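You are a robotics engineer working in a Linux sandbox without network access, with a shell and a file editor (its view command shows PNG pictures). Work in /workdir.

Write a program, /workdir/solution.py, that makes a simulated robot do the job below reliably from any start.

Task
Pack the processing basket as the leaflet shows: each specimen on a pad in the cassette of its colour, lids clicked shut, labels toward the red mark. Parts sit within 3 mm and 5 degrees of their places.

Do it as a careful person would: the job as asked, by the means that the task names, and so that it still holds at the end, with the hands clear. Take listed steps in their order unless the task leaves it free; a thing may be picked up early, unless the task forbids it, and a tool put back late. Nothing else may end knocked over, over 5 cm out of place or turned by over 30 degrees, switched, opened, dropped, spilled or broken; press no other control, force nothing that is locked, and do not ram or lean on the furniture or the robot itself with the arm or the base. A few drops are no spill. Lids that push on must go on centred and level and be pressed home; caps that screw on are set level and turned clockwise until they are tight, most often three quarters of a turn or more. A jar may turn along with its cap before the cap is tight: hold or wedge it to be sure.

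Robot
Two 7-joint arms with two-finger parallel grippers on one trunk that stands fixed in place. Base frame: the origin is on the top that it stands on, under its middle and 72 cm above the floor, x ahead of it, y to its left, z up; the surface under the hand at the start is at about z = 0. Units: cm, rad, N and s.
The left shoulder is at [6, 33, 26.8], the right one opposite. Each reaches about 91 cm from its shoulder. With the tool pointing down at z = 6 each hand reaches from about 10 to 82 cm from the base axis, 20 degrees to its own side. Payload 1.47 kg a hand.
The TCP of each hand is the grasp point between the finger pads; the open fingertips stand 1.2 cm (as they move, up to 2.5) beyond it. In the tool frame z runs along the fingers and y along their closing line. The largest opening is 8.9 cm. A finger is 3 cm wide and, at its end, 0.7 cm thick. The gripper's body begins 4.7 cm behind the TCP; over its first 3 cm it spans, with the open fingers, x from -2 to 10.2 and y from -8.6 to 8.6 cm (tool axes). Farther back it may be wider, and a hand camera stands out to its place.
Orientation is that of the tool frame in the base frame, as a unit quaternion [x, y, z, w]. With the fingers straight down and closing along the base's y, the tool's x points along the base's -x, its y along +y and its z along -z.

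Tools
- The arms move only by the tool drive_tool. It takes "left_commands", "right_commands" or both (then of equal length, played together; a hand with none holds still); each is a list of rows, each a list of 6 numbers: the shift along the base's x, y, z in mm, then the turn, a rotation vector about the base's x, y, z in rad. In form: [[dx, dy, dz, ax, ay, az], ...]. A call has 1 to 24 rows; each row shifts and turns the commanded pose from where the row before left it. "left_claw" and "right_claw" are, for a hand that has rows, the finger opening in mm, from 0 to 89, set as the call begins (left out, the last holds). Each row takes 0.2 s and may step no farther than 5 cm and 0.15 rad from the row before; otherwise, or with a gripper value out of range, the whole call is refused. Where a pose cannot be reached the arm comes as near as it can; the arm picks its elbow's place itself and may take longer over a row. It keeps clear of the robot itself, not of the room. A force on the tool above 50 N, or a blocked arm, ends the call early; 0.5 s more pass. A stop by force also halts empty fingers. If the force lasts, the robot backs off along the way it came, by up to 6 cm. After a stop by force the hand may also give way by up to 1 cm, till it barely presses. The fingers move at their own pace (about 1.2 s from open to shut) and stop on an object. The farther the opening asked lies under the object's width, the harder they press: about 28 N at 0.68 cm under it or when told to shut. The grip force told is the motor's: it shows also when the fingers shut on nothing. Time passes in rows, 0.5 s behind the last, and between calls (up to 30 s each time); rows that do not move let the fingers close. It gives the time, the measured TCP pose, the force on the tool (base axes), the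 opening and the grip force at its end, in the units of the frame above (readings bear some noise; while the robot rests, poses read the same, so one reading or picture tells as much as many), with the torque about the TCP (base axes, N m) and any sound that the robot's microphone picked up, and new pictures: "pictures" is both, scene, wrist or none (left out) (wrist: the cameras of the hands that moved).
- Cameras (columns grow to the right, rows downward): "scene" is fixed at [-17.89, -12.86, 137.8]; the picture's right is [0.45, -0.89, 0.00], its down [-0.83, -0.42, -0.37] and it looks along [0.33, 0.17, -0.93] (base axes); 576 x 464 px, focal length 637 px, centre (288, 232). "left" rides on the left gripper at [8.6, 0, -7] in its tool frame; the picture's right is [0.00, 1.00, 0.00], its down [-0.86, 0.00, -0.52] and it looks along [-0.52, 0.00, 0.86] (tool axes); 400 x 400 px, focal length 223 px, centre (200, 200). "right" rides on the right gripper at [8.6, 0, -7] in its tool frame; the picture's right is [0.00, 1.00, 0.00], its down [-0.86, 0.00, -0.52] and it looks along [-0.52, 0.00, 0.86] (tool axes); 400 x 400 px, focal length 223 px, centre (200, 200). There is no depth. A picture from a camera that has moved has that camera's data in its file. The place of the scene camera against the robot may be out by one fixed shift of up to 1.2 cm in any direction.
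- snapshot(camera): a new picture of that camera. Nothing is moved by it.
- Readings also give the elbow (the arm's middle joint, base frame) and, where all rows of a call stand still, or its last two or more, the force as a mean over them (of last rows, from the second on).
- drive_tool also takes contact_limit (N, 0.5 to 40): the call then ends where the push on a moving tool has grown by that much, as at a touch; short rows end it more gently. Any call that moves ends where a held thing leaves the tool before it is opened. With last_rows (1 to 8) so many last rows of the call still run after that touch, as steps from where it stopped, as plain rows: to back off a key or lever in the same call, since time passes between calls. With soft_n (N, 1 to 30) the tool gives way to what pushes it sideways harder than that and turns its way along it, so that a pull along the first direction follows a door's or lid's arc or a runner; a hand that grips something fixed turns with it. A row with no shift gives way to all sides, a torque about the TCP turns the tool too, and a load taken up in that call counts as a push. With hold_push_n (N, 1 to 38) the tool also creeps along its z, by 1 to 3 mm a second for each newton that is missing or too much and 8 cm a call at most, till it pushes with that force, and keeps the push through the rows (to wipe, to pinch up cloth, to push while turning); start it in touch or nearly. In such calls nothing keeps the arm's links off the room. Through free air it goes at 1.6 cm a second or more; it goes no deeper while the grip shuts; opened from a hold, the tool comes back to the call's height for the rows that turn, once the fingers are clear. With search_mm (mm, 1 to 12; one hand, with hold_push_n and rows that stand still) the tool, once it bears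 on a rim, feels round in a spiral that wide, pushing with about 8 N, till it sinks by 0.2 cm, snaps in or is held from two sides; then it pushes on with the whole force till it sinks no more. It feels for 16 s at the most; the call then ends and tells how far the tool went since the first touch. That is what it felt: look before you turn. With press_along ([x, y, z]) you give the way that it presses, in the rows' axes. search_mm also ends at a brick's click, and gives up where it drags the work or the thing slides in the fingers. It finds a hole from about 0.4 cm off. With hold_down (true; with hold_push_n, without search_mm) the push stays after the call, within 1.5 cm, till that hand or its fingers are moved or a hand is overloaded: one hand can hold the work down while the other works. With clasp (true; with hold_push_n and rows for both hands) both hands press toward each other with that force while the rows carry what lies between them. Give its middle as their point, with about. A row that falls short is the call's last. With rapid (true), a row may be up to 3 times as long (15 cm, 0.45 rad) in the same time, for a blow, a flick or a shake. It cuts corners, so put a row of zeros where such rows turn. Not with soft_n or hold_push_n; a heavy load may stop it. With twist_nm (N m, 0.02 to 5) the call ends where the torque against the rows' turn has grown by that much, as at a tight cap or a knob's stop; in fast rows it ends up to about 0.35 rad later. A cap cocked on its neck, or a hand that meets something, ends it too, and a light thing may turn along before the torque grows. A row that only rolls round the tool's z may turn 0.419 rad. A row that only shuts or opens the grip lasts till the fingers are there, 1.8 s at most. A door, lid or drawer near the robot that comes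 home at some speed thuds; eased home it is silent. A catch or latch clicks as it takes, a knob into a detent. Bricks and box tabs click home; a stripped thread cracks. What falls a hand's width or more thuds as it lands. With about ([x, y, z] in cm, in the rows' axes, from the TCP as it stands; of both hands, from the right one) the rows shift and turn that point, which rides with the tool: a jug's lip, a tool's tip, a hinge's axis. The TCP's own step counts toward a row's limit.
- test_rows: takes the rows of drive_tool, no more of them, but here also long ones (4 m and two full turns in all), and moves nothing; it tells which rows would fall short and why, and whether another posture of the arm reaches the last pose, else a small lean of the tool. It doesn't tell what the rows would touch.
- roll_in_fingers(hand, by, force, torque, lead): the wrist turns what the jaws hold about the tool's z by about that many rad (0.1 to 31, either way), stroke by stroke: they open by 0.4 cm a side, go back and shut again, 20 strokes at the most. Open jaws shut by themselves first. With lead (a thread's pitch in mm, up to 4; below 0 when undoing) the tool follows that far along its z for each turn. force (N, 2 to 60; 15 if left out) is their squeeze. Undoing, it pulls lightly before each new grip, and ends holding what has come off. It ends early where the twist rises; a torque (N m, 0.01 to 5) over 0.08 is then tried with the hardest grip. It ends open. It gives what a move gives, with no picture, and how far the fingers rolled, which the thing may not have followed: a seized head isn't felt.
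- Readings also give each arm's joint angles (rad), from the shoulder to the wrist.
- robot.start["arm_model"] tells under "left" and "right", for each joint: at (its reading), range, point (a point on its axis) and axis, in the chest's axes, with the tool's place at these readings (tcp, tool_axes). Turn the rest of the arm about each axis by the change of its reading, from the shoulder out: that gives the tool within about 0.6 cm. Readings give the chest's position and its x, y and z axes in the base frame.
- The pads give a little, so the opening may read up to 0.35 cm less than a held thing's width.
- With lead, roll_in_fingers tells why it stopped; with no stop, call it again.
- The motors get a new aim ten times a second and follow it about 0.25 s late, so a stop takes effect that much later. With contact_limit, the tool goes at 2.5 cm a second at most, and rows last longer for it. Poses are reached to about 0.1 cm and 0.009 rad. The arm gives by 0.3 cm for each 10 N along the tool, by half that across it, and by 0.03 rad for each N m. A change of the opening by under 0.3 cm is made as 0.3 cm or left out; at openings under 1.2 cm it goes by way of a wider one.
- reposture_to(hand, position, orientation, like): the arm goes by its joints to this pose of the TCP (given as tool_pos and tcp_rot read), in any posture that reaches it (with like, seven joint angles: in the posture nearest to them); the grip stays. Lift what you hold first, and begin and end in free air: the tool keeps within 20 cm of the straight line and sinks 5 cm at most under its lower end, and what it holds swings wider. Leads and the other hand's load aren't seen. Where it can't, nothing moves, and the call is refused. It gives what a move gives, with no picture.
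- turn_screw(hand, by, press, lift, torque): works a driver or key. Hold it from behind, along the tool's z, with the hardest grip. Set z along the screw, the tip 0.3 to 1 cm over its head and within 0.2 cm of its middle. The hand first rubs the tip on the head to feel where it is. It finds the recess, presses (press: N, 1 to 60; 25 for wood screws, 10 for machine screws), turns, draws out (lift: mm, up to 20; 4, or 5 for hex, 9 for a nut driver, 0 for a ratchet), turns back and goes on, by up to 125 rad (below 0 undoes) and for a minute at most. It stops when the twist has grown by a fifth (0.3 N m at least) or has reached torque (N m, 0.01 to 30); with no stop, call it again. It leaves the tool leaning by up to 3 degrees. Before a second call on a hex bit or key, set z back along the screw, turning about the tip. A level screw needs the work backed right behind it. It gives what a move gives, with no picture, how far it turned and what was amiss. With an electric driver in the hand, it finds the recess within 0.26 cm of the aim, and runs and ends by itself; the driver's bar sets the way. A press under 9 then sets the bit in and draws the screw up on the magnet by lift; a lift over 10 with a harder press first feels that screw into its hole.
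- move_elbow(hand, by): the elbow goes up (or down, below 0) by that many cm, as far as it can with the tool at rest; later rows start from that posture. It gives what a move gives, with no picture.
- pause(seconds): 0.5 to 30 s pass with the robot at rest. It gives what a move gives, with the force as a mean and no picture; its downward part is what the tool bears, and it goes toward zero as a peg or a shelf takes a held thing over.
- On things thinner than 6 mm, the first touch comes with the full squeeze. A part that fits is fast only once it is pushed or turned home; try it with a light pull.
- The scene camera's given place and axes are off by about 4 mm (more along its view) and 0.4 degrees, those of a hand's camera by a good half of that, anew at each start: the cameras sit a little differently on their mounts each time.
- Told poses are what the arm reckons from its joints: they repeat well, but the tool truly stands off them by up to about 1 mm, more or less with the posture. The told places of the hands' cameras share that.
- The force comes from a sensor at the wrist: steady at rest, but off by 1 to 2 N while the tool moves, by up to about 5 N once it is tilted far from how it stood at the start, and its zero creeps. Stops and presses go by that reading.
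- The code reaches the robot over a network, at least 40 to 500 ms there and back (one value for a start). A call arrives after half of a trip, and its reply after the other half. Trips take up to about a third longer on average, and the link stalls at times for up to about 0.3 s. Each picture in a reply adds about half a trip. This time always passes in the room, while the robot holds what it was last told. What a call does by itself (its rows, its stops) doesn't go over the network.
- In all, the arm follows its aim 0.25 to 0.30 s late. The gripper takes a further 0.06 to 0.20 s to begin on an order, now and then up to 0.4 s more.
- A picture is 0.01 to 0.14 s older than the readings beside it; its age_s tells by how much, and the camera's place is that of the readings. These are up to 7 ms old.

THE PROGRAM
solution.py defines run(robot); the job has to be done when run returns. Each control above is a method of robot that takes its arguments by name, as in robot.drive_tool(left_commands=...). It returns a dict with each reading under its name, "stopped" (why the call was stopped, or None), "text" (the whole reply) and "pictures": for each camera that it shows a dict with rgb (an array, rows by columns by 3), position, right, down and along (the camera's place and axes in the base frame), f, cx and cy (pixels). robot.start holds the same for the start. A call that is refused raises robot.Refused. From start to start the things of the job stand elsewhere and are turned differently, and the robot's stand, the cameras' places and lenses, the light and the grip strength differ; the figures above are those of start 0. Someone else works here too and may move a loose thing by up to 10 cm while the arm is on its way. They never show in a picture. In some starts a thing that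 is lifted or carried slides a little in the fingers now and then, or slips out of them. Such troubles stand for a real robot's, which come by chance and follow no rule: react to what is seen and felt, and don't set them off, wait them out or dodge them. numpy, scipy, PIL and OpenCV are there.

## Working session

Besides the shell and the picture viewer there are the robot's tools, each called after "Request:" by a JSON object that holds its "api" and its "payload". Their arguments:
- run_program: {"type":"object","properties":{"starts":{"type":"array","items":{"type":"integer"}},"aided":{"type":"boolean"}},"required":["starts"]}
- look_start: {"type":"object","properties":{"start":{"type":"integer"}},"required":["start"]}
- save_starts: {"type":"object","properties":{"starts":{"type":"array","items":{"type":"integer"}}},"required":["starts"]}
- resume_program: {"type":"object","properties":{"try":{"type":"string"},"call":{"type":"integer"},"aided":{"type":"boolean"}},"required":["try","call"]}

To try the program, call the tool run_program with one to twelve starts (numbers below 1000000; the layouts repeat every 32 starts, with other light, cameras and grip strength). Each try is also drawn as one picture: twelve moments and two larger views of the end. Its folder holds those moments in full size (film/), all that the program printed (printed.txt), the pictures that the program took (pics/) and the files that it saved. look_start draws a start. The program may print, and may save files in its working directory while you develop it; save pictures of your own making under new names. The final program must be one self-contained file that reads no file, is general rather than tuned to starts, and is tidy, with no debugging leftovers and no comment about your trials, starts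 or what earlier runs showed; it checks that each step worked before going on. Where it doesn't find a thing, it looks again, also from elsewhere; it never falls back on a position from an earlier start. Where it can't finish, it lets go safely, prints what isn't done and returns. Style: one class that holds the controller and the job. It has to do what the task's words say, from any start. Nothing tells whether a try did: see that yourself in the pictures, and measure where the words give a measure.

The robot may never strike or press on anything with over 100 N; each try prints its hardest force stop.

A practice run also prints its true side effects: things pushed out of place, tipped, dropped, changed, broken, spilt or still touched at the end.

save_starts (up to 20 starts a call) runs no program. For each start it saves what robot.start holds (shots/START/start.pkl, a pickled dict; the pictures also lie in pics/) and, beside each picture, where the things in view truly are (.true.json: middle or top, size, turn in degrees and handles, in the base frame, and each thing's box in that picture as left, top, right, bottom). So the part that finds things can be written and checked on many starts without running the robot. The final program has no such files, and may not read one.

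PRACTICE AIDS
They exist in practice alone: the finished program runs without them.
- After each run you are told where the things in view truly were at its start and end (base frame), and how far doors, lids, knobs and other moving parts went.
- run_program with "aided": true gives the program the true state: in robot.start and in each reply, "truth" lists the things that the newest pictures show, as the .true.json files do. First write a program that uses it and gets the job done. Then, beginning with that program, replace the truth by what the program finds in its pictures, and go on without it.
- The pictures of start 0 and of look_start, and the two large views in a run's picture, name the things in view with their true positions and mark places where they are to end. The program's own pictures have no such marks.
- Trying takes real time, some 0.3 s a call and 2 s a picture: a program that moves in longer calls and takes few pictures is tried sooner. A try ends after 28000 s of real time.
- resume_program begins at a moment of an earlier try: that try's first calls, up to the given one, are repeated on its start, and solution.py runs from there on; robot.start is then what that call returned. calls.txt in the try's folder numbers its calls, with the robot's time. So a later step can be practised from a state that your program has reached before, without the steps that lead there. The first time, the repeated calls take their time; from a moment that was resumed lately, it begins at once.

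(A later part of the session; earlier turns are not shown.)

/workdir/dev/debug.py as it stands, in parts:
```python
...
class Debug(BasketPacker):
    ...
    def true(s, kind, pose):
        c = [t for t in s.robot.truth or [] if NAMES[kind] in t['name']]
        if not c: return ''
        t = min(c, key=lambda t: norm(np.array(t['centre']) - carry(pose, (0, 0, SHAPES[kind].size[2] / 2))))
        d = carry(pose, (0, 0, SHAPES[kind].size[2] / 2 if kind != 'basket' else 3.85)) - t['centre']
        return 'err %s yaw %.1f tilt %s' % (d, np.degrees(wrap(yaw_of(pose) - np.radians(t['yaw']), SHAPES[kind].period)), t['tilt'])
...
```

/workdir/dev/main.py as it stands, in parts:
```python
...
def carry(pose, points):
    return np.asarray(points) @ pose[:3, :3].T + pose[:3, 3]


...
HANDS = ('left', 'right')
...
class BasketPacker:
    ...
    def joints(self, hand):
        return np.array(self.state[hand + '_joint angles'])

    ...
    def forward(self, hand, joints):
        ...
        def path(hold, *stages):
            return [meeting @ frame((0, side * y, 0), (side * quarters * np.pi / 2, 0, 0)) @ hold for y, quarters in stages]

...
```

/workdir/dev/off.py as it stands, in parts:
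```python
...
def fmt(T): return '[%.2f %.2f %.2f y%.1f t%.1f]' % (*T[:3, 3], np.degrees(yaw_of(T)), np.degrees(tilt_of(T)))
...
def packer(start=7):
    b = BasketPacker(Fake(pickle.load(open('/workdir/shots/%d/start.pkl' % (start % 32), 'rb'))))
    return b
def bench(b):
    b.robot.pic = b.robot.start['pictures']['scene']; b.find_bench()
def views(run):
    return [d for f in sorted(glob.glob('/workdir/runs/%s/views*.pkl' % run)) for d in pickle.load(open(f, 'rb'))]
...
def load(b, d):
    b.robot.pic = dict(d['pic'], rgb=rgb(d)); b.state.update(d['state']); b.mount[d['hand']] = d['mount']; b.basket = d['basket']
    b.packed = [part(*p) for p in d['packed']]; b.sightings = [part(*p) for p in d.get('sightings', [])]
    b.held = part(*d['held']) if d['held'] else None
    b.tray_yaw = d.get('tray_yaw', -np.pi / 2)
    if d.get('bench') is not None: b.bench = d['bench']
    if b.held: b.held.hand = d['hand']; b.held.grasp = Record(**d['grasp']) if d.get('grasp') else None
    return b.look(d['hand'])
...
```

```bash
cd /workdir && cat dev/debug.py dev/exp1.py dev/lg.sh dev/off.py dev/show.py dev/ed.py; ls; ls runs 2>/dev/null | tail -30
```

```text
# ======== development harness ========
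import pickle, time, traceback
np.set_printoptions(precision=2, suppress=True, linewidth=200)
LOG = open('log.txt', 'w')
def log(*a): print(*a, file=LOG, flush=True)
def loud(*a): log('*', *a)
def shout(*a): log('*', *a); print(*a)
def fmt(T): return '[%.2f %.2f %.2f y%.1f t%.1f]' % (*T[:3, 3], np.degrees(yaw_of(T)), np.degrees(tilt_of(T)))
NAMES = {'basket': 'processing', 'tier': 'upper tier', 'cover': 'basket cover', 'cassette': 'large cassette', 'lid': 'cassette lid', 'pad': 'biopsy', 'specimen': 'inked', 'upturned lid': 'cassette lid', 'upturned cassette': 'large cassette'}
class Spy:
    def __init__(s, robot): s.r = robot; s.Refused = robot.Refused; s.start = robot.start; s.n = 0; s.truth = None; s.pic = None; s.refused = 0
    def __getattr__(s, name):
        f = getattr(s.r, name)
        def call(**kw):
            try: r = f(**kw)
            except s.Refused as e:
                s.refused += 1; log('  #%d REFUSED' % s.n, name, str(e)[:60], kw.get('hand'), np.round(kw.get('position', 0), 1), np.round(kw.get('like', 0), 1), 'from', np.round(s.owner.joints(kw['hand']), 1) if 'hand' in kw else ''); raise
            s.n += 1
            if name == 'snapshot': s.truth = r.get('truth'); s.pic = r['pictures'][kw['camera']]
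            elif name == 'test_rows':
                if 'every row' not in r['text']: log('  #%d test' % s.n, r['text'][:150].replace('\n', ' '))
            else:
                h = kw.get('hand') or ('left' if 'left_commands' in kw else 'right')
                if r['stopped'] or r.get('heard') or 'short' in r['text'] or h + '_claw' in kw or 'hold_push_n' in kw:
                    log('  #%d' % s.n, name[:5], h, 't', r['t'], r[h + '_tool_pos'], 'F', r[h + '_force'], 'w', r[h + '_width'], r[h + '_finger_force'], 'q', np.round(r[h + '_joint angles'], 1), r.get('heard') or '', (r['stopped'] or '').replace('the force on the tool changed by as much as was asked', 'TOUCH').split('; the commanded')[0][:140], r['text'][:200] if 'short' in r['text'] else '')
            return r
        return call
class Debug(BasketPacker):
    def __init__(s, robot):
        super().__init__(Spy(robot)); s.robot.owner = s; s.views = []; s.nv = 0; s.t0 = time.time(); s.lastfit = ''; s.seats = []; s.step = ''; s.events = []
    def flush(s):
        if s.views: pickle.dump(s.views, open('views%03d.pkl' % (s.nv - len(s.views)), 'wb')); s.views = []
    def true(s, kind, pose):
        c = [t for t in s.robot.truth or [] if NAMES[kind] in t['name']]
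        if not c: return ''
        t = min(c, key=lambda t: norm(np.array(t['centre']) - carry(pose, (0, 0, SHAPES[kind].size[2] / 2))))
        d = carry(pose, (0, 0, SHAPES[kind].size[2] / 2 if kind != 'basket' else 3.85)) - t['centre']
        return 'err %s yaw %.1f tilt %s' % (d, np.degrees(wrap(yaw_of(pose) - np.radians(t['yaw']), SHAPES[kind].period)), t['tilt'])
    def true_seat(s, kind, target):
        T = s.robot.truth or []
        c = [t for t in T if NAMES[kind] in t['name']]; b = [t for t in T if NAMES['basket'] in t['name']]
        if not c or not b: return None
        B = upright(*b[0]['centre'][:2], 0, np.radians(b[0]['yaw']))
        if abs(wrap(yaw_of(B) - yaw_of(s.basket))) > 1: return 'BASKET FLIPPED'
        G = B @ upright(np.sign(target[0, 3]) * 4.1 * (kind not in PLATES), CAVITY_Y * (kind in ('pad', 'specimen', 'lid')), target[2, 3] + SHAPES[kind].size[2] / 2)
        t = min(c, key=lambda t: norm(t['centre'] - G[:3, 3]))
        if norm(t['centre'] - G[:3, 3]) > 2.2: return None
        return np.r_[carry(inv(G), t['centre']), np.degrees(wrap(np.radians(t['yaw']) - yaw_of(G), SHAPES[kind].period)) * (kind != 'specimen'), t['tilt']]
    def look(s, hand):
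        v = super().look(hand); v.n = s.nv; s.nv += 1
        pic = dict(s.robot.pic); pic['rgb'] = cv2.imencode('.png', pic['rgb'])[1]
        s.views.append(dict(hand=hand, pic=pic, truth=s.robot.truth, state={k: x for k, x in s.state.items() if k.startswith(hand)}, mount=s.mount.get(hand), call=s.robot.n, basket=s.basket, tray_yaw=s.tray_yaw, bench=s.bench,
                            packed=[(p.kind, p.colour, p.pose) for p in s.packed], sightings=[(p.kind, p.colour, p.pose) for p in s.sightings],
                            held=s.held and (s.held.kind, s.held.colour, s.held.pose), grasp=s.held and vars(s.held.grasp)))
        if len(s.views) >= 60: s.flush()
        return v
    def detect(s, view, item, centre, radius):
        r = super().detect(view, item, centre, radius); log('  v%d detect' % view.n, item.kind, item.colour, radius, [fmt(p) for p in r]); return r
    def inspect(s, view, item):
        r = super().inspect(view, item); (log if r else loud)('  v%d inspect' % view.n, s.step, r, fmt(item.pose), s.true(item.kind, item.pose), s.lastfit); return r
    def examine(s, item):
        t = time.time(); p = item.pose; r = super().examine(item); loud('  v%d examine' % (s.nv - 1), s.step, fmt(p), '->', r and fmt(item.pose), 'UPTURNED' * (' ' in item.kind), s.true(item.kind, item.pose), '%ds' % (time.time() - t)); return r
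    def hover(s, item, *a):
        t = time.time(); r = super().hover(item, *a)
        if r: h, g = item.hand, item.grasp; (log if g.proper else loud)('  hover #%d' % s.robot.n, s.step, h, g.spot, 'cost %.1f' % g.cost, fmt(s.aim[h]), np.round(s.joints(h), 1), '%ds' % (time.time() - t))
        else: loud('  hover FAILED #%d' % s.robot.n, s.step, fmt(item.pose), '%ds' % (time.time() - t))
        return r
    def close_on(s, *a):
        r = super().close_on(*a)
        if not r: loud('  close_on failed #%d' % s.robot.n, s.step, s.lastfit)
        return r
    def set_aside(s):
        item = s.held; super().set_aside(); loud('  set aside #%d' % s.robot.n, s.step, fmt(item.pose), item.astray and 'ASTRAY' or '')
    def clear_spots(s, *a):
        t = time.time(); r = super().clear_spots(*a); loud('  v%d spots' % (s.nv - 1), s.step, len(r), [fmt(p) for p in r[:1]], '%ds' % (time.time() - t)); return r
    def glide(s, hand, *a):
        n = s.robot.refused; r = super().glide(hand, *a)
        if s.robot.refused > n and s.step: loud('  refused #%d' % s.robot.n, s.step, bool(s.held))
        return r
    def fit(s, views, *a, **k):
        r = super().fit(views, *a, **k); s.lastfit = '(%d/%d)' % (r.count, r.probes)
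        if len(views) > 1 and a[2] is LOOSE: log('  v%d both' % views[1].n, fmt(r.pose), s.true(a[0][0].kind, r.pose), s.lastfit)
        return r
    def lock(s, *a, **k):
        r = super().lock(*a, **k); s.lastfit = '(%d/%d)' % (r.count, r.probes); return r
    def track_basket(s, view, *a, **k):
        before = s.basket; r = super().track_basket(view, *a, **k); (loud if apart(before, s.basket) > 1.5 and s.step else log)('  v%d basket' % view.n, r, fmt(s.basket), s.true('basket', s.basket), s.lastfit); return r
    def solve_mount(s, hand, *a):
        r = super().solve_mount(hand, *a); log('  mount', hand, r, s.mount[hand][:3, 3], turn_of(s.mount[hand]) * 1000, fmt(s.basket), s.true('basket', s.basket)); return r
    def measure_hold(s, view, *a):
        r = super().measure_hold(view, *a); slip = s.held.pose @ s.held.grasp.pose
        (loud if tilt_of(slip) > 0.06 or norm(slip[:3, 3]) > 0.45 else log)('  v%d hold' % view.n, s.step, fmt(slip), s.true(r.kind, r.pose), s.lastfit); return r
    def lower(s, item, goal):
        n = s.robot.n; r = super().lower(item, goal); (log if r and s.robot.n - n < 9 else loud)('  lower', s.step, r, s.robot.n - n, (s.tool(item.hand) - s.release_pose(item, s.basket @ goal))[:3, 3]); return r
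    def press(s, item, *a):
        r = super().press(item, *a); (log if r and item.kind == 'lid' else loud)('  press #%d' % s.robot.n, s.step, r); return r
    def slide(s, item, target):
        loud('  slide #%d' % s.robot.n, s.step, fmt(s.offset(item, target)), s.true_seat(item.kind, target)); super().slide(item, target)
    def view_seat(s, item):
        r = super().view_seat(item); (log if r else loud)('  v%d seat' % (s.nv - 1), s.step, r, fmt(s.offset(item, s.target)), s.true(item.kind, item.pose), s.lastfit); return r
    def note(s, e):
        loud('SETBACK #%d v%d' % (s.robot.n, s.nv), s.step, e); s.events.append('%s %s' % (s.step, ' '.join(str(e).split()[2:5])))
    def install(s, kind, colour, target):
        s.target = target; s.step = '%d:%s' % (len(s.packed), kind); log('== %s %s #%d t=%s real=%d' % (s.step, colour, s.robot.n, s.state['t'], time.time() - s.t0))
        super().install(kind, colour, target)
        e = s.true_seat(kind, target); log('  TRUE', s.step, e); s.seats.append((s.step, e))
def run(robot):
    d = Debug(robot)
    try: d.run()
    except Exception: shout(traceback.format_exc()[-700:])
    E = [(k, e) for k, e in d.seats if e is not None]
    if d.events: print(d.events)
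    if E and not any(isinstance(e, str) for _, e in E):
        print('worst true:', [(k, e.round(2).tolist()) for k, e in sorted(E, key=lambda x: -max(norm(x[1][:3]) / 0.3, abs(x[1][3]) / 5, x[1][4] / 5))[:2]])
    elif E: print(E[0])
    shout('calls', d.robot.n, 'refused', d.robot.refused, 'views', d.nv, 'real', int(time.time() - d.t0))
    d.flush()

class Flip(Debug):
    def install(s, kind, colour, target):
        if len(s.packed) in (1, 2, 7, 8):
            s.step = 'flip'; s.target = target; log('== flip', kind, s.robot.n)
            item = next(s.survey(kind, colour))
            try:
                assert s.pick(item, target)
                s.turn_over(kind, colour)
            except Setback as e:
                s.note(e)
            if s.held: s.set_aside()
            s.sightings.insert(0, part(kind, colour, item.pose, True))
        if len(s.packed) == 9: raise Setback('enough')
        super().install(kind, colour, target)
def run(robot):
    d = Flip(robot)
    try: d.run()
    except Exception: shout(traceback.format_exc()[-700:])
    print(d.events)
    d.flush()
#!/bin/bash
# lg.sh RUN FROMSTEP TOSTEP
sed -n "/^== $2/,/^== $3/p" /workdir/runs/$1/log.txt | grep -v REFUSED | sed 's/ q \[[^]]*\]//; s/stopped in row//; s/ ([a-z]* hand)//; s/ drive//' | cut -c1-150
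# offline replay of recorded views
import sys, pickle, time, glob
sys.path.insert(0, '/workdir/dev')
from main import *
import main
np.set_printoptions(precision=2, suppress=True, linewidth=200)
def fmt(T): return '[%.2f %.2f %.2f y%.1f t%.1f]' % (*T[:3, 3], np.degrees(yaw_of(T)), np.degrees(tilt_of(T)))
class Fake:
    Refused = Exception
    def __init__(s, start): s.start = start
    def snapshot(s, camera): return {'pictures': {camera: s.pic}}
def packer(start=7):
    b = BasketPacker(Fake(pickle.load(open('/workdir/shots/%d/start.pkl' % (start % 32), 'rb'))))
    return b
def bench(b):
    b.robot.pic = b.robot.start['pictures']['scene']; b.find_bench()
def views(run):
    return [d for f in sorted(glob.glob('/workdir/runs/%s/views*.pkl' % run)) for d in pickle.load(open(f, 'rb'))]
def rgb(d):
    im = d['pic']['rgb']
    return im if im.ndim == 3 else cv2.imdecode(im, 1)
def load(b, d):
    b.robot.pic = dict(d['pic'], rgb=rgb(d)); b.state.update(d['state']); b.mount[d['hand']] = d['mount']; b.basket = d['basket']
    b.packed = [part(*p) for p in d['packed']]; b.sightings = [part(*p) for p in d.get('sightings', [])]
    b.held = part(*d['held']) if d['held'] else None
    b.tray_yaw = d.get('tray_yaw', -np.pi / 2)
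    if d.get('bench') is not None: b.bench = d['bench']
    if b.held: b.held.hand = d['hand']; b.held.grasp = Record(**d['grasp']) if d.get('grasp') else None
    return b.look(d['hand'])
def draw(b, view, parts, scale=2.5):
    im = cv2.resize(np.clip(view.rgb[..., ::-1] * 1.2, 0, 255).astype('u1'), None, fx=scale, fy=scale, interpolation=cv2.INTER_CUBIC)
    for p in parts:
        for pts, col in ((p.shape.marks[:, :3], (0, 0, 255)), (p.shape.hull, (255, 0, 255))):
            if len(pts):
                w = carry(p.pose, pts)
                for q, ok in zip(b.project(view, w), b.visible(view, w, parts)):
                    cv2.circle(im, tuple(np.round((q + 0.5) * scale - 0.5).astype(int).tolist()), 2, col if ok else (255, 128, 0), -1)
    return im
import sys
sys.path.insert(0, '/workdir/dev')
from off import *
run, out, cols, sc = sys.argv[1], sys.argv[2], int(sys.argv[3]), float(sys.argv[4])
V = views(run)
ims = []
for i in sys.argv[5:]:
    im = cv2.resize(rgb(V[int(i)])[..., ::-1], (int(400 * sc),) * 2, interpolation=cv2.INTER_CUBIC)
    cv2.putText(im, 'v' + i, (5, im.shape[0] - 8), 0, 0.7, (0, 255, 255), 2); ims.append(im)
H, W = ims[0].shape[:2]
o = np.zeros((H * ((len(ims) + cols - 1) // cols), W * cols, 3), np.uint8)
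for k, i in enumerate(ims): o[H * (k // cols):H * (k // cols) + H, W * (k % cols):W * (k % cols) + W] = i
cv2.imwrite(out, o)
import re
PATH = '/workdir/dev/main.py'
class Ed:
    def __init__(e): e.s = open(PATH).read()
    def sub(e, old, new, many=False):
        assert e.s.count(old) >= 1, old
        assert many or e.s.count(old) == 1, ('many', old)
        e.s = e.s.replace(old, new)
    def method(e, name, new):
        m = re.search(r'(    @staticmethod\n)?    def %s\(.*?(?=\n(    @staticmethod\n    def |    def |    # -----|\ndef ))' % name, e.s, re.S)
        assert m, name
        e.s = e.s[:m.start()] + new.strip('\n') + ('\n' if new.strip() else '') + e.s[m.end() + (0 if new.strip() else 1):]
    def save(e): open(PATH, 'w').write(e.s)
dev
pics
runs
shots
solution.py
start0
017_start21
017_start22
017_start24
017_start25
017_start29
017_start3
017_start4
017_start7
017_start9
018_start25
019_start12
019_start17
019_start2
019_start21
019_start22
019_start25
019_start3
019_start4
019_start7
019_start9
020_start12
020_start17
020_start2
020_start4
021_start0
022_start39
022_start44
022_start57
023_start44
023_start57
```

```bash
cd /workdir && ls runs/023_start44 runs/023_start57 runs/022_start44 | head -60; cat dev/exp2.py; ls dev; python3 - <<'E'
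import json
t=json.load(open('shots/12/pics/000_scene.true.json'))
print(type(t), len(t))
for x in (t if isinstance(t,list) else t['things']): print({k:x[k] for k in x if k in ('name','centre','size','yaw','top')})
E
```

```text
runs/022_start44:
calls.txt
film
film.png
log.txt
pics
printed.txt
solution.py
views000.pkl
views060.pkl

runs/023_start44:
calls.txt
film
film.png
log.txt
pics
printed.txt
solution.py
views000.pkl
w0.png
w1.png

runs/023_start57:
calls.txt
film
film.png
log.txt
pics
printed.txt
solution.py
views000.pkl
w0.png
w1.png
w2.png

def run(robot):
    d = Debug(robot)
    try:
        d.find_bench(); print(fmt(d.bench), [np.round(d.joints(h), 2) for h in HANDS])
        turned = abs(yaw_of(d.bench)) > 0.8
        hand = 'left' if turned else 'right'
        d.make_way(hand)
        d.travel(hand, d.outward(hand, 36, -0.4 if turned else 0.4, 32))
        k = 0
        for at, target in ((((38, 12, 45), (0, -38, 55)), ((45, 8, 45), (45, -38, 60)), ((30, 12, 45), (0, -38, 55))) if turned else (((40, -10, 45), (10, 55, 55)), ((44, -10, 45), (75, 20, 60)))):
            z = np.subtract(target, at) / norm(np.subtract(target, at)); y = np.cross(z, (0, 0, 1)); y /= norm(y)
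            T = frame(at); T[:3, :3] = np.c_[np.cross(y, z), y, z]; T = T @ frame(turn=(0, 0.25, 0))
            if d.reachable(hand, [T]): d.move(hand, T)
            else: print('no', k)
            cv2.imwrite('w%d.png' % k, d.robot.snapshot(camera=hand)['pictures'][hand]['rgb'][..., ::-1]); d.look(hand); k += 1
    except Exception: shout(traceback.format_exc()[-700:])
    d.flush()
debug.py
e1.py
e2.py
e3.py
e4.py
e5.py
e6.py
e7.py
ed.py
exp.py
exp1.py
exp2.py
geo.py
kin.py
leaf.py
lg.sh
lint.py
main.py
main_v1.py
main_v2.py
main_v3.py
main_v4.py
main_v5.py
main_v6.py
mont.py
motion.py
near.py
off.py
show.py
t2.py
t3.py
t4.py
t5.py
t6.py
t_spec.py
top.py
tv1.py
tv2.py
tv3.py
vision.py
xlib.py
<class 'dict'> 2
{'name': 'processing basket', 'centre': [23.8, -5.5, 3.9], 'size': [19.8, 9.7, 7.7], 'yaw': 8.0}
{'name': 'upper tier', 'centre': [45.3, 16.9, 1.7], 'size': [18.8, 8.3, 2.6], 'yaw': -91.0}
{'name': 'large cassette', 'centre': [40.4, 33.5, 1.3], 'size': [5.2, 7.5, 1.7], 'yaw': 89.0}
{'name': 'biopsy pad', 'centre': [23.7, -26.9, 1.3], 'size': [4.4, 5.4, 0.4], 'yaw': -91.0}
{'name': 'inked specimen', 'centre': [31.1, -43.0, 1.3], 'size': [3.9, 3.9, 0.7], 'yaw': -91.0}
{'name': 'large cassette', 'centre': [24.5, 12.3, 1.3], 'size': [5.2, 7.5, 1.7], 'yaw': -91.0}
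{'name': 'biopsy pad', 'centre': [23.5, -34.8, 1.3], 'size': [4.4, 5.4, 0.4], 'yaw': -91.0}
{'name': 'inked specimen', 'centre': [31.5, -27.0, 1.3], 'size': [3.9, 3.9, 0.7], 'yaw': -91.0}
{'name': 'large cassette', 'centre': [30.3, 33.6, 1.3], 'size': [5.2, 7.5, 1.7], 'yaw': 86.0}
{'name': 'biopsy pad', 'centre': [23.3, -42.8, 1.3], 'size': [4.4, 5.4, 0.4], 'yaw': -91.0}
{'name': 'inked specimen', 'centre': [30.9, -51.0, 1.3], 'size': [3.9, 3.9, 0.7], 'yaw': -91.0}
{'name': 'large cassette', 'centre': [24.7, 21.8, 1.3], 'size': [5.2, 7.5, 1.7], 'yaw': -91.0}
{'name': 'biopsy pad', 'centre': [23.1, -50.8, 1.3], 'size': [4.4, 5.4, 0.4], 'yaw': -91.0}
{'name': 'inked specimen', 'centre': [31.3, -35.0, 1.3], 'size': [3.9, 3.9, 0.7], 'yaw': -91.0}
{'name': 'basket cover', 'centre': [35.0, 17.1, 1.8], 'size': [18.8, 8.3, 2.8], 'yaw': -91.0}
{'name': 'cassette lid', 'centre': [39.8, -27.2, 1.4], 'size': [5.2, 6.2, 0.6], 'yaw': -91.0}
```

```bash
cd /workdir && python3 - <<'E'
import cv2, numpy as np
ims=[cv2.imread('shots/%d/pics/000_scene.png'%i) for i in (12,25,8,0)]
print([i.shape for i in ims])
cv2.imwrite('/tmp/a.png', np.vstack([np.hstack(ims[:2]),np.hstack(ims[2:])]))
E
```

```text
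[(464, 576, 3), (464, 576, 3), (464, 576, 3), (464, 576, 3)]
```

View /tmp/a.png

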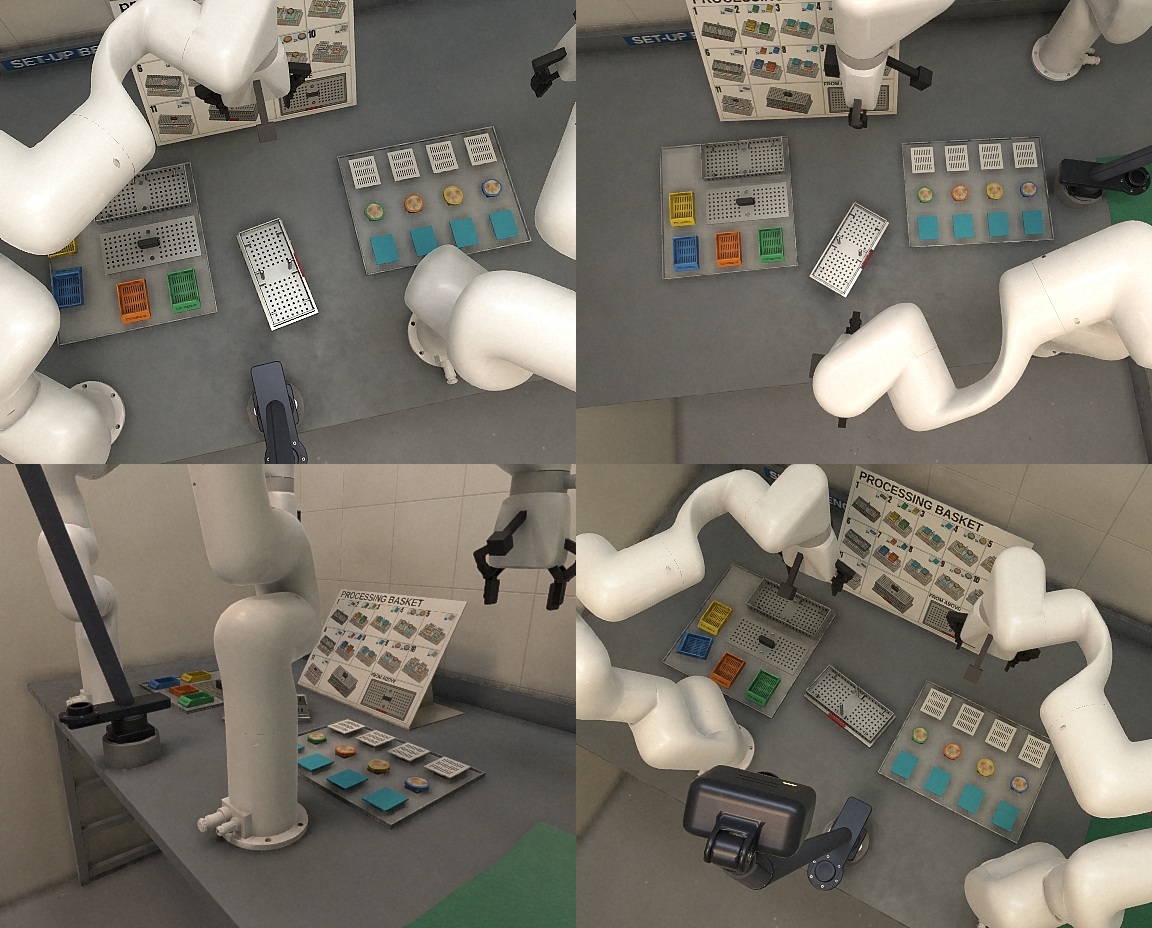

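```bash
cd /workdir && head -c 1500 runs/019_start25/calls.txt; echo; cat runs/019_start25/printed.txt | head; grep -c . runs/019_start25/log.txt; grep hover runs/019_start25/log.txt | cut -c1-170 | head -40; python3 - <<'E'
import sys; sys.path.insert(0,'dev')
from off import *
b=packer(25)
for h in HANDS:
    a=b.arms[h]
    print(h, np.array(a['range']).T)
    T,P,A=b.forward(h,np.array([0,0,0,1.57,0,1.57,0]))
    print(np.c_[P,A]); print(T)
    print(b.joints(h), b.forward(h,b.joints(h))[1][3], b.state[h+'_elbow'])
E
```

```text
1 0.1 s snapshot
2 4.3 s reposture_to
3 11.2 s reposture_to
4 11.3 s snapshot
5 18.7 s reposture_to
6 22.4 s reposture_to
7 22.4 s snapshot
8 25.3 s reposture_to
9 25.4 s snapshot
10 28.3 s reposture_to
11 28.4 s snapshot
12 31.2 s reposture_to
13 31.3 s snapshot
14 35.0 s reposture_to
15 38.5 s reposture_to
16 38.6 s snapshot
17 41.4 s reposture_to
18 41.5 s snapshot
19 44.3 s reposture_to
20 44.4 s snapshot
21 47.2 s reposture_to
22 47.2 s snapshot
23 54.1 s reposture_to
24 54.2 s snapshot
25 64.8 s reposture_to
26 64.9 s snapshot
27 66.6 s drive_tool
28 68.7 s reposture_to
29 68.8 s test_rows
30 68.8 s snapshot
31 74.4 s drive_tool
32 76.0 s drive_tool
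33 76.2 s snapshot
34 77.1 s drive_tool
35 79.7 s drive_tool
36 80.6 s drive_tool
37 82.5 s drive_tool
38 84.4 s drive_tool
39 86.1 s drive_tool
40 90.8 s reposture_to
41 90.9 s test_rows
42 96.4 s drive_tool
43 98.4 s drive_tool
44 100.5 s drive_tool
45 101.5 s drive_tool
46 102.8 s drive_tool
47 104.2 s drive_tool
48 106.3 s drive_tool
49 110.0 s reposture_to
50 110.1 s snapshot
51 112.8 s drive_tool
52 114.5 s reposture_to
53 114.5 s test_rows
54 114.6 s snapshot
55 118.6 s drive_tool
56 118.7 s snapshot
57 119.6 s drive_tool
58 122.3 s drive_tool
59 124.1 s drive_tool
60 125.7 s drive_tool
61 127.2 s drive_tool
62 132.1 s reposture_to
63 132.2 s test_rows
64 132.2 s snapshot
65 133.7 s drive_tool
66 136.5 s drive_tool
67 136.6 s snapshot
68 137.8 s drive_tool
69 142.3 s drive_tool
70 143.5 s drive_tool
71 144.6 s drive_t
The basket is packed.
['8:lid left the fingers', '10:cassette does not sit', '15:specimen left the fingers', '17:lid left the fingers', '17:lid left the fingers', '18:cover left the fingers']
worst true: [('14:specimen', [-0.11, 0.06, 0.08, 0.0, 0.0]), ('11:cassette', [-0.11, 0.06, 0.05, 0.0, 0.0])]
calls 824 refused 0 views 172 real 2965
449
*   hover #29 1:cassette left (1, 1) cost 7.3 [78.36 14.95 16.00 y-168.9 t34.4] [ 0.4  0.7 -0.1  1.4 -0.4  0.5  0.8] 28s
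  hover #53 1:cassette left (0, 0) cost 0.0 [53.89 39.11 13.02 y146.1 t0.2] [-0.2  0.2  0.1  2.1 -0.   0.8 -0.7] 20s
  hover #80 2:cassette left (0, 0) cost 0.0 [67.84 22.51 13.00 y101.1 t0.0] [ 0.2  0.6  0.   1.4 -0.   1.1 -1.2] 4s
  hover #108 3:pad left (0, 0) cost 0.0 [17.70 11.27 13.00 y101.1 t0.0] [ 1.1 -0.7  0.   2.9  0.   0.9 -0.3] 7s
  hover #134 4:pad left (0, 0) cost 0.0 [33.44 14.16 13.00 y101.1 t0.0] [ 0.6 -0.3  0.   2.7  0.   0.8 -0.8] 13s
  hover #163 5:specimen left (0, 0) cost 0.0 [18.93 3.56 13.00 y-79.6 t0.0] [ 1.1 -0.4  0.1  2.7  0.   0.8  2.9] 7s
  hover #191 6:specimen left (0, 0) cost 0.0 [34.73 6.43 13.00 y-79.6 t0.0] [ 0.6 -0.1  0.1  2.5  0.   0.8  2.5] 9s
  hover #221 7:lid left (0, 0) cost 0.0 [36.24 -1.72 13.00 y-79.6 t0.0] [ 0.8  0.1  0.   2.2 -0.   0.8  2.6] 10s
  hover #258 8:lid left (0, 0) cost 0.0 [28.36 -3.06 13.00 y-79.6 t0.0] [ 0.6 -0.   0.4  2.4  0.   0.8  2.8] 11s
*   hover #278 8:lid left (1, 0) cost 5.1 [43.25 1.96 13.50 y11.7 t5.7] [ 0.6  0.2  0.1  2.1  0.1  0.9 -2.3] 25s
  hover #300 8:lid left (0, 0) cost 0.0 [32.80 24.58 13.01 y100.1 t0.1] [ 0.3 -0.5 -0.   2.8 -0.   0.8 -1.1] 15s
  hover #306 8:lid left (0, 0) cost 0.0 [32.78 24.58 13.00 y100.0 t0.0] [ 0.3 -0.5 -0.   2.8 -0.   0.8 -1.1] 6s
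  hover #309 8:lid left (0, 0) cost 0.0 [33.26 32.71 13.00 y99.5 t0.0] [ 0.  -0.6 -0.   2.9 -0.   0.9 -1.4] 4s
*   hover #353 9:tier left (0, 0) cost 4.0 [74.20 2.95 14.75 y13.2 t20.1] [ 0.5  0.9 -0.   1.1 -0.3  1.  -2.3] 53s
  hover #374 9:tier left (0, 0) cost 0.0 [46.87 43.67 13.01 y-34.9 t0.2] [-0.3 -0.   0.   2.4  0.   0.8  2.3] 12s
*   hover #407 10:cassette left (1, 1) cost 6.5 [80.54 25.90 14.75 y10.4 t20.1] [ 0.1  0.8  0.   1.2 -0.2  0.8 -2.8] 38s
  hover #428 10:cassette left (0, 0) cost 0.0 [50.69 42.08 13.01 y145.0 t0.1] [-0.1  0.1 -0.1  2.2  0.   0.8 -0.8] 18s
  hover #460 10:cassette left (0, 0) cost 0.0 [51.90 25.04 14.46 y-22.9 t0.0] [0.2 0.1 0.  2.2 0.  0.9 2.9] 15s
  hover #490 11:cassette left (0, 0) cost 0.0 [76.94 24.69 13.00 y-73.6 t0.0] [ 0.1  1.2  0.   0.5 -0.   1.5  2. ] 27s
  hover #516 12:pad left (0, 0) cost 0.0 [25.59 12.62 13.00 y101.1 t0.0] [ 0.8 -0.5  0.   2.8  0.   0.8 -0.6] 11s
  hover #544 13:pad left (0, 0) cost 0.0 [9.81 9.93 13.00 y-78.9 t0.0] [ 1.6 -0.8 -0.2  3.  -0.1  0.9 -3. ] 17s
  hover #571 14:specimen left (0, 0) cost 0.0 [11.32 2.16 13.00 y100.3 t0.0] [ 1.4 -0.4  0.   2.7  0.   0.8 -0. ] 3s
  hover #601 15:specimen left (0, 0) cost 0.0 [26.80 4.97 13.00 y-79.7 t0.0] [ 0.9 -0.3  0.   2.6  0.   0.8  2.7] 9s
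  hover #616 15:specimen left (0, 0) cost 0.0 [26.79 4.94 13.00 y-79.7 t0.0] [ 0.9 -0.3  0.   2.6  0.   0.8  2.7] 11s
  hover #644 16:lid left (0, 0) cost 0.0 [20.49 -4.50 13.00 y-79.6 t0.0] [ 1.1 -0.1  0.1  2.4  0.   0.8  2.9] 7s
  hover #680 17:lid left (0, 0) cost 0.0 [12.62 -5.94 13.00 y100.4 t0.0] [ 1.3 -0.1  0.2  2.5  0.   0.8  0. ] 14s
  hover #700 17:lid left (0, 0) cost 0.0 [20.40 -8.02 13.35 y141.1 t4.0] [ 1.2  0.1  0.   2.2 -0.   0.9  0.6] 19s
*   hover #721 17:lid left (1, 0) cost 5.1 [43.04 2.19 13.29 y7.3 t3.3] [ 0.6  0.2  0.1  2.1  0.   0.9 -2.4] 24s
  hover #743 17:lid left (0, 0) cost 0.0 [32.82 24.68 13.00 y100.4 t0.0] [ 0.3 -0.5 -0.   2.8 -0.   0.8 -1.1] 16s
*   hover #785 18:cover left (0, 0) cost 3.6 [73.57 13.40 13.99 y13.1 t11.3] [ 0.3  0.8 -0.   1.2 -0.1  1.  -2.6] 51s
  hover #800 18:cover left (0, 0) cost 0.0 [74.77 13.69 13.00 y13.0 t0.0] [ 0.2  1.2  0.1  0.5 -0.1  1.5 -2.6] 32s
left [[-3.05 -2.02 -3.05 -0.05 -3.05 -1.66 -3.05]
 [ 3.05  2.06  3.05  3.16  3.05  3.11  3.05]]
[[ 5.99 33.01 26.8   0.    0.   -1.  ]
 [ 5.99 33.01 26.8  -0.    1.    0.  ]
 [ 5.99 33.02 56.1  -0.    0.   -1.  ]
 [11.24 33.01 56.1  -0.    1.    0.  ]
 [45.49 33.01 63.88 -1.   -0.   -0.  ]
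 [45.49 33.01 63.88 -0.    1.    0.  ]
 [53.1  33.01 54.2  -0.   -0.    1.  ]]
[[ 1.    0.    0.   53.12]
 [ 0.   -1.    0.   33.01]
 [ 0.   -0.   -1.   39.22]
 [ 0.    0.    0.    1.  ]]
[-1.38 -0.35  0.99  2.15  0.31  1.2   2.61] [ 8.94 25.08 55.34] [9.0, 25.1, 55.4]
right [[-3.05 -2.02 -3.05 -0.05 -3.05 -1.66 -3.05]
 [ 3.05  2.06  3.05  3.16  3.05  3.11  3.05]]
[[  5.99 -32.99  26.8    0.     0.     1.  ]
 [  5.99 -32.99  26.8    0.     1.     0.  ]
 [  5.99 -32.99  56.1    0.    -0.     1.  ]
 [ 11.24 -32.99  56.1   -0.     1.    -0.  ]
 [ 45.48 -32.98  63.88   1.     0.     0.  ]
 [ 45.48 -32.98  63.88  -0.     1.     0.  ]
 [ 53.1  -32.99  54.19   0.     0.    -1.  ]]
[[  1.     0.     0.    53.11]
 [  0.    -1.     0.   -32.99]
 [  0.    -0.    -1.    39.21]
 [  0.     0.     0.     1.  ]]
[ 0.4   0.27  0.28  1.46 -0.07  1.43 -2.46] [ 16.97 -26.77  53.76] [16.99, -26.8, 53.83]
```

```bash
cd /workdir && cat > /tmp/h.py <<'E'
import sys; sys.path.insert(0,'dev')
from off import *
import os
def hous(b,h,q):
    T,P,A=b.forward(h,np.array(q)); side=1 if h=='left' else -1
    return carry(inv(b.bench),P[3]+side*6.5*A[3])
print('start postures')
for s in range(32):
    b=packer(s); bench(b)
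    print(s, fmt(b.bench), *[(carry(inv(b.bench),b.arms[h]['point'][0])[:2].round(0), hous(b,h,b.joints(h))[:2].round(0)) for h in HANDS])
for run in sorted(os.listdir('runs')):
    if run[:3] in ('019','020','022'):
        s=int(run.split('start')[1]); b=packer(s); V=views(run); b.bench=V[-1]['bench']
        out=[]
        for h in HANDS:
            H=np.array([np.r_[hous(b,h,d['state'][h+'_joint angles']),i] for i,d in enumerate(V) if d['hand']==h])
            out.append((h,H[:,0].max().round(1),int(H[H[:,0].argmax(),3]),H[:,1].max().round(1),int(H[H[:,1].argmax(),3])))
        print(run,fmt(b.bench),out)
E
python3 /tmp/h.py 2>&1 | sed 's/array//g; s/np.float64//g' | cut -c1-200
```

```text
start postures
0 [22.18 18.65 0.00 y-3.4 t0.0] (([-17.,  13.]), ([-23.,  28.])) (([-13., -53.]), ([-10., -61.]))
1 [25.48 6.83 0.00 y4.8 t0.0] (([-17.,  28.]), ([-8., 30.])) (([-23., -38.]), ([-22., -41.]))
2 [21.62 11.39 0.00 y2.9 t0.0] (([-15.,  22.]), ([-12.,  34.])) (([-18., -44.]), ([-17., -58.]))
3 [21.27 19.07 0.00 y7.4 t0.0] (([-13.,  16.]), ([-2., 36.])) (([-22., -50.]), ([-13., -53.]))
4 [22.77 6.29 0.00 y-3.3 t0.0] (([-18.,  26.]), ([-9., 26.])) (([-14., -40.]), ([-23., -33.]))
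5 [21.35 14.14 0.00 y3.0 t0.0] (([-14.,  20.]), ([-14.,  30.])) (([-18., -46.]), ([ -9., -64.]))
6 [24.85 3.98 0.00 y-7.0 t0.0] (([-22.,  27.]), ([-9., 28.])) (([-14., -39.]), ([-20., -36.]))
7 [21.63 10.84 0.00 y-2.0 t0.0] (([-16.,  22.]), ([-13.,  27.])) (([-14., -44.]), ([-13., -60.]))
8 [25.22 0.24 0.00 y-2.3 t0.0] (([-21.,  32.]), ([-17.,  37.])) (([-18., -34.]), ([-18., -36.]))
9 [26.62 -2.30 0.00 y-4.9 t0.0] (([-24.,  33.]), ([-8., 30.])) (([-18., -32.]), ([-25., -31.]))
10 [22.13 4.12 0.00 y-1.6 t0.0] (([-17.,  28.]), ([-6., 30.])) (([-15., -38.]), ([-12., -63.]))
11 [23.82 16.15 0.00 y-4.8 t0.0] (([-19.,  15.]), ([-18.,  25.])) (([-14., -50.]), ([ -5., -71.]))
12 [25.48 -5.34 0.00 y-3.7 t0.0] (([-22.,  37.]), ([-7., 33.])) (([-18., -29.]), ([-25., -28.]))
13 [24.96 6.60 0.00 y6.2 t0.0] (([-16.,  28.]), ([-12.,  34.])) (([-23., -37.]), ([-26., -56.]))
14 [29.78 6.94 0.00 y-13.0 t0.0] (([-29.,  20.]), ([-27.,  27.])) (([-14., -44.]), ([-10., -61.]))
15 [23.75 15.46 0.00 y-2.0 t0.0] (([-18.,  17.]), ([-15.,  33.])) (([-16., -49.]), ([ -9., -71.]))
16 [21.91 6.36 0.00 y3.1 t0.0] (([-14.,  27.]), ([-11.,  35.])) (([-18., -38.]), ([-16., -62.]))
17 [19.89 7.33 0.00 y-1.4 t0.0] (([-15.,  25.]), ([-5., 27.])) (([-13., -41.]), ([ -5., -68.]))
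18 [22.42 8.72 0.00 y1.8 t0.0] (([-16.,  25.]), ([-12.,  30.])) (([-18., -41.]), ([-17., -65.]))
19 [24.72 0.28 0.00 y-2.6 t0.0] (([-20.,  32.]), ([-3., 32.])) (([-17., -34.]), ([-22., -32.]))
20 [25.86 7.58 0.00 y-1.5 t0.0] (([-21.,  25.]), ([-14.,  29.])) (([-19., -41.]), ([-13., -64.]))
21 [26.86 -1.56 0.00 y-5.2 t0.0] (([-24.,  33.]), ([-13.,  31.])) (([-18., -33.]), ([-24., -31.]))
22 [23.68 -1.84 0.00 y-8.5 t0.0] (([-23.,  32.]), ([-8., 31.])) (([-13., -33.]), ([-20., -32.]))
23 [24.77 9.38 0.00 y-7.7 t0.0] (([-22.,  21.]), ([-18.,  27.])) (([-13., -45.]), ([-12., -66.]))
24 [25.64 6.66 0.00 y-7.8 t0.0] (([-23.,  23.]), ([-11.,  25.])) (([-14., -42.]), ([-19., -40.]))
25 [55.46 18.97 0.00 y-78.9 t0.0] (([-23., -46.]), ([-21., -46.])) (([ 41., -59.]), ([ 43., -44.]))
26 [26.41 2.61 0.00 y4.5 t0.0] (([-18.,  32.]), ([-14.,  37.])) (([-23., -34.]), ([-23., -58.]))
27 [23.20 6.68 0.00 y0.9 t0.0] (([-17.,  27.]), ([-14.,  35.])) (([-18., -39.]), ([-18., -64.]))
28 [23.30 5.50 0.00 y-2.2 t0.0] (([-18.,  27.]), ([-14.,  31.])) (([-16., -39.]), ([-17., -39.]))
29 [24.83 6.15 0.00 y2.8 t0.0] (([-17.,  28.]), ([-12.,  31.])) (([-21., -38.]), ([-22., -62.]))
30 [24.11 11.71 0.00 y-1.6 t0.0] (([-19.,  21.]), ([-19.,  31.])) (([-17., -45.]), ([-13., -59.]))
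31 [26.25 5.80 0.00 y-7.0 t0.0] (([-23.,  25.]), ([-8., 21.])) (([-15., -41.]), ([-21., -39.]))
019_start12 [25.48 -5.34 0.00 y-3.7 t0.0] [('left', (-10.8), 66, (50.4), 78), ('right', (-9.9), 94, (-13.8), 32)]
019_start17 [19.84 7.33 0.00 y-1.5 t0.0] [('left', (-2.0), 27, (43.6), 79), ('right', (-1.9), 111, (-15.4), 43)]
019_start2 [21.62 11.39 0.00 y2.9 t0.0] [('left', (-8.5), 1, (36.8), 13), ('right', (-8.7), 4, (-40.7), 2)]
019_start21 [26.86 -1.56 0.00 y-5.2 t0.0] [('left', (-9.3), 75, (44.0), 72), ('right', (11.0), 27, (-20.9), 79)]
019_start22 [23.68 -1.84 0.00 y-8.5 t0.0] [('left', (-9.2), 64, (43.6), 75), ('right', (-0.1), 36, (-23.5), 18)]
019_start25 [55.46 18.97 0.00 y-78.9 t0.0] [('left', (-11.5), 77, (-15.9), 87), ('right', (29.3), 5, (-33.1), 4)]
019_start3 [21.27 19.07 0.00 y7.4 t0.0] [('left', (0.9), 53, (36.2), 25), ('right', (-6.2), 43, (-38.5), 43)]
019_start4 [22.77 6.29 0.00 y-3.3 t0.0] [('left', (-8.9), 1, (40.8), 24), ('right', (-1.5), 78, (-24.9), 139)]
019_start7 [21.63 10.84 0.00 y-2.0 t0.0] [('left', (8.2), 21, (39.4), 131), ('right', (5.6), 29, (-18.6), 35)]
019_start9 [26.62 -2.30 0.00 y-4.9 t0.0] [('left', (-10.0), 65, (45.3), 76), ('right', (4.7), 43, (-20.5), 96)]
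020_start12 [25.48 -5.34 0.00 y-3.7 t0.0] [('left', (-10.5), 89, (50.3), 101), ('right', (7.8), 115, (-14.2), 57)]
020_start17 [19.84 7.33 0.00 y-1.5 t0.0] [('left', (-7.0), 1, (43.4), 64), ('right', (0.2), 33, (-23.3), 27)]
020_start2 [21.62 11.39 0.00 y2.9 t0.0] [('left', (13.4), 72, (36.9), 69), ('right', (-4.5), 81, (-23.2), 27)]
020_start4 [22.77 6.29 0.00 y-3.3 t0.0] [('left', (-8.9), 74, (40.8), 17), ('right', (-3.3), 62, (-26.8), 97)]
022_start39 [23.31 12.15 0.00 y-2.0 t0.0] [('left', (-3.3), 114, (28.6), 11), ('right', (-0.9), 44, (-24.4), 55)]
022_start44 [26.68 -2.63 0.00 y-5.0 t0.0] [('left', (-8.4), 71, (49.6), 26), ('right', (-3.7), 67, (-17.5), 42)]
022_start57 [53.03 18.86 0.00 y-78.9 t0.0] [('left', (-15.1), 61, (-14.4), 13), ('right', (50.1), 88, (-30.5), 4)]
```

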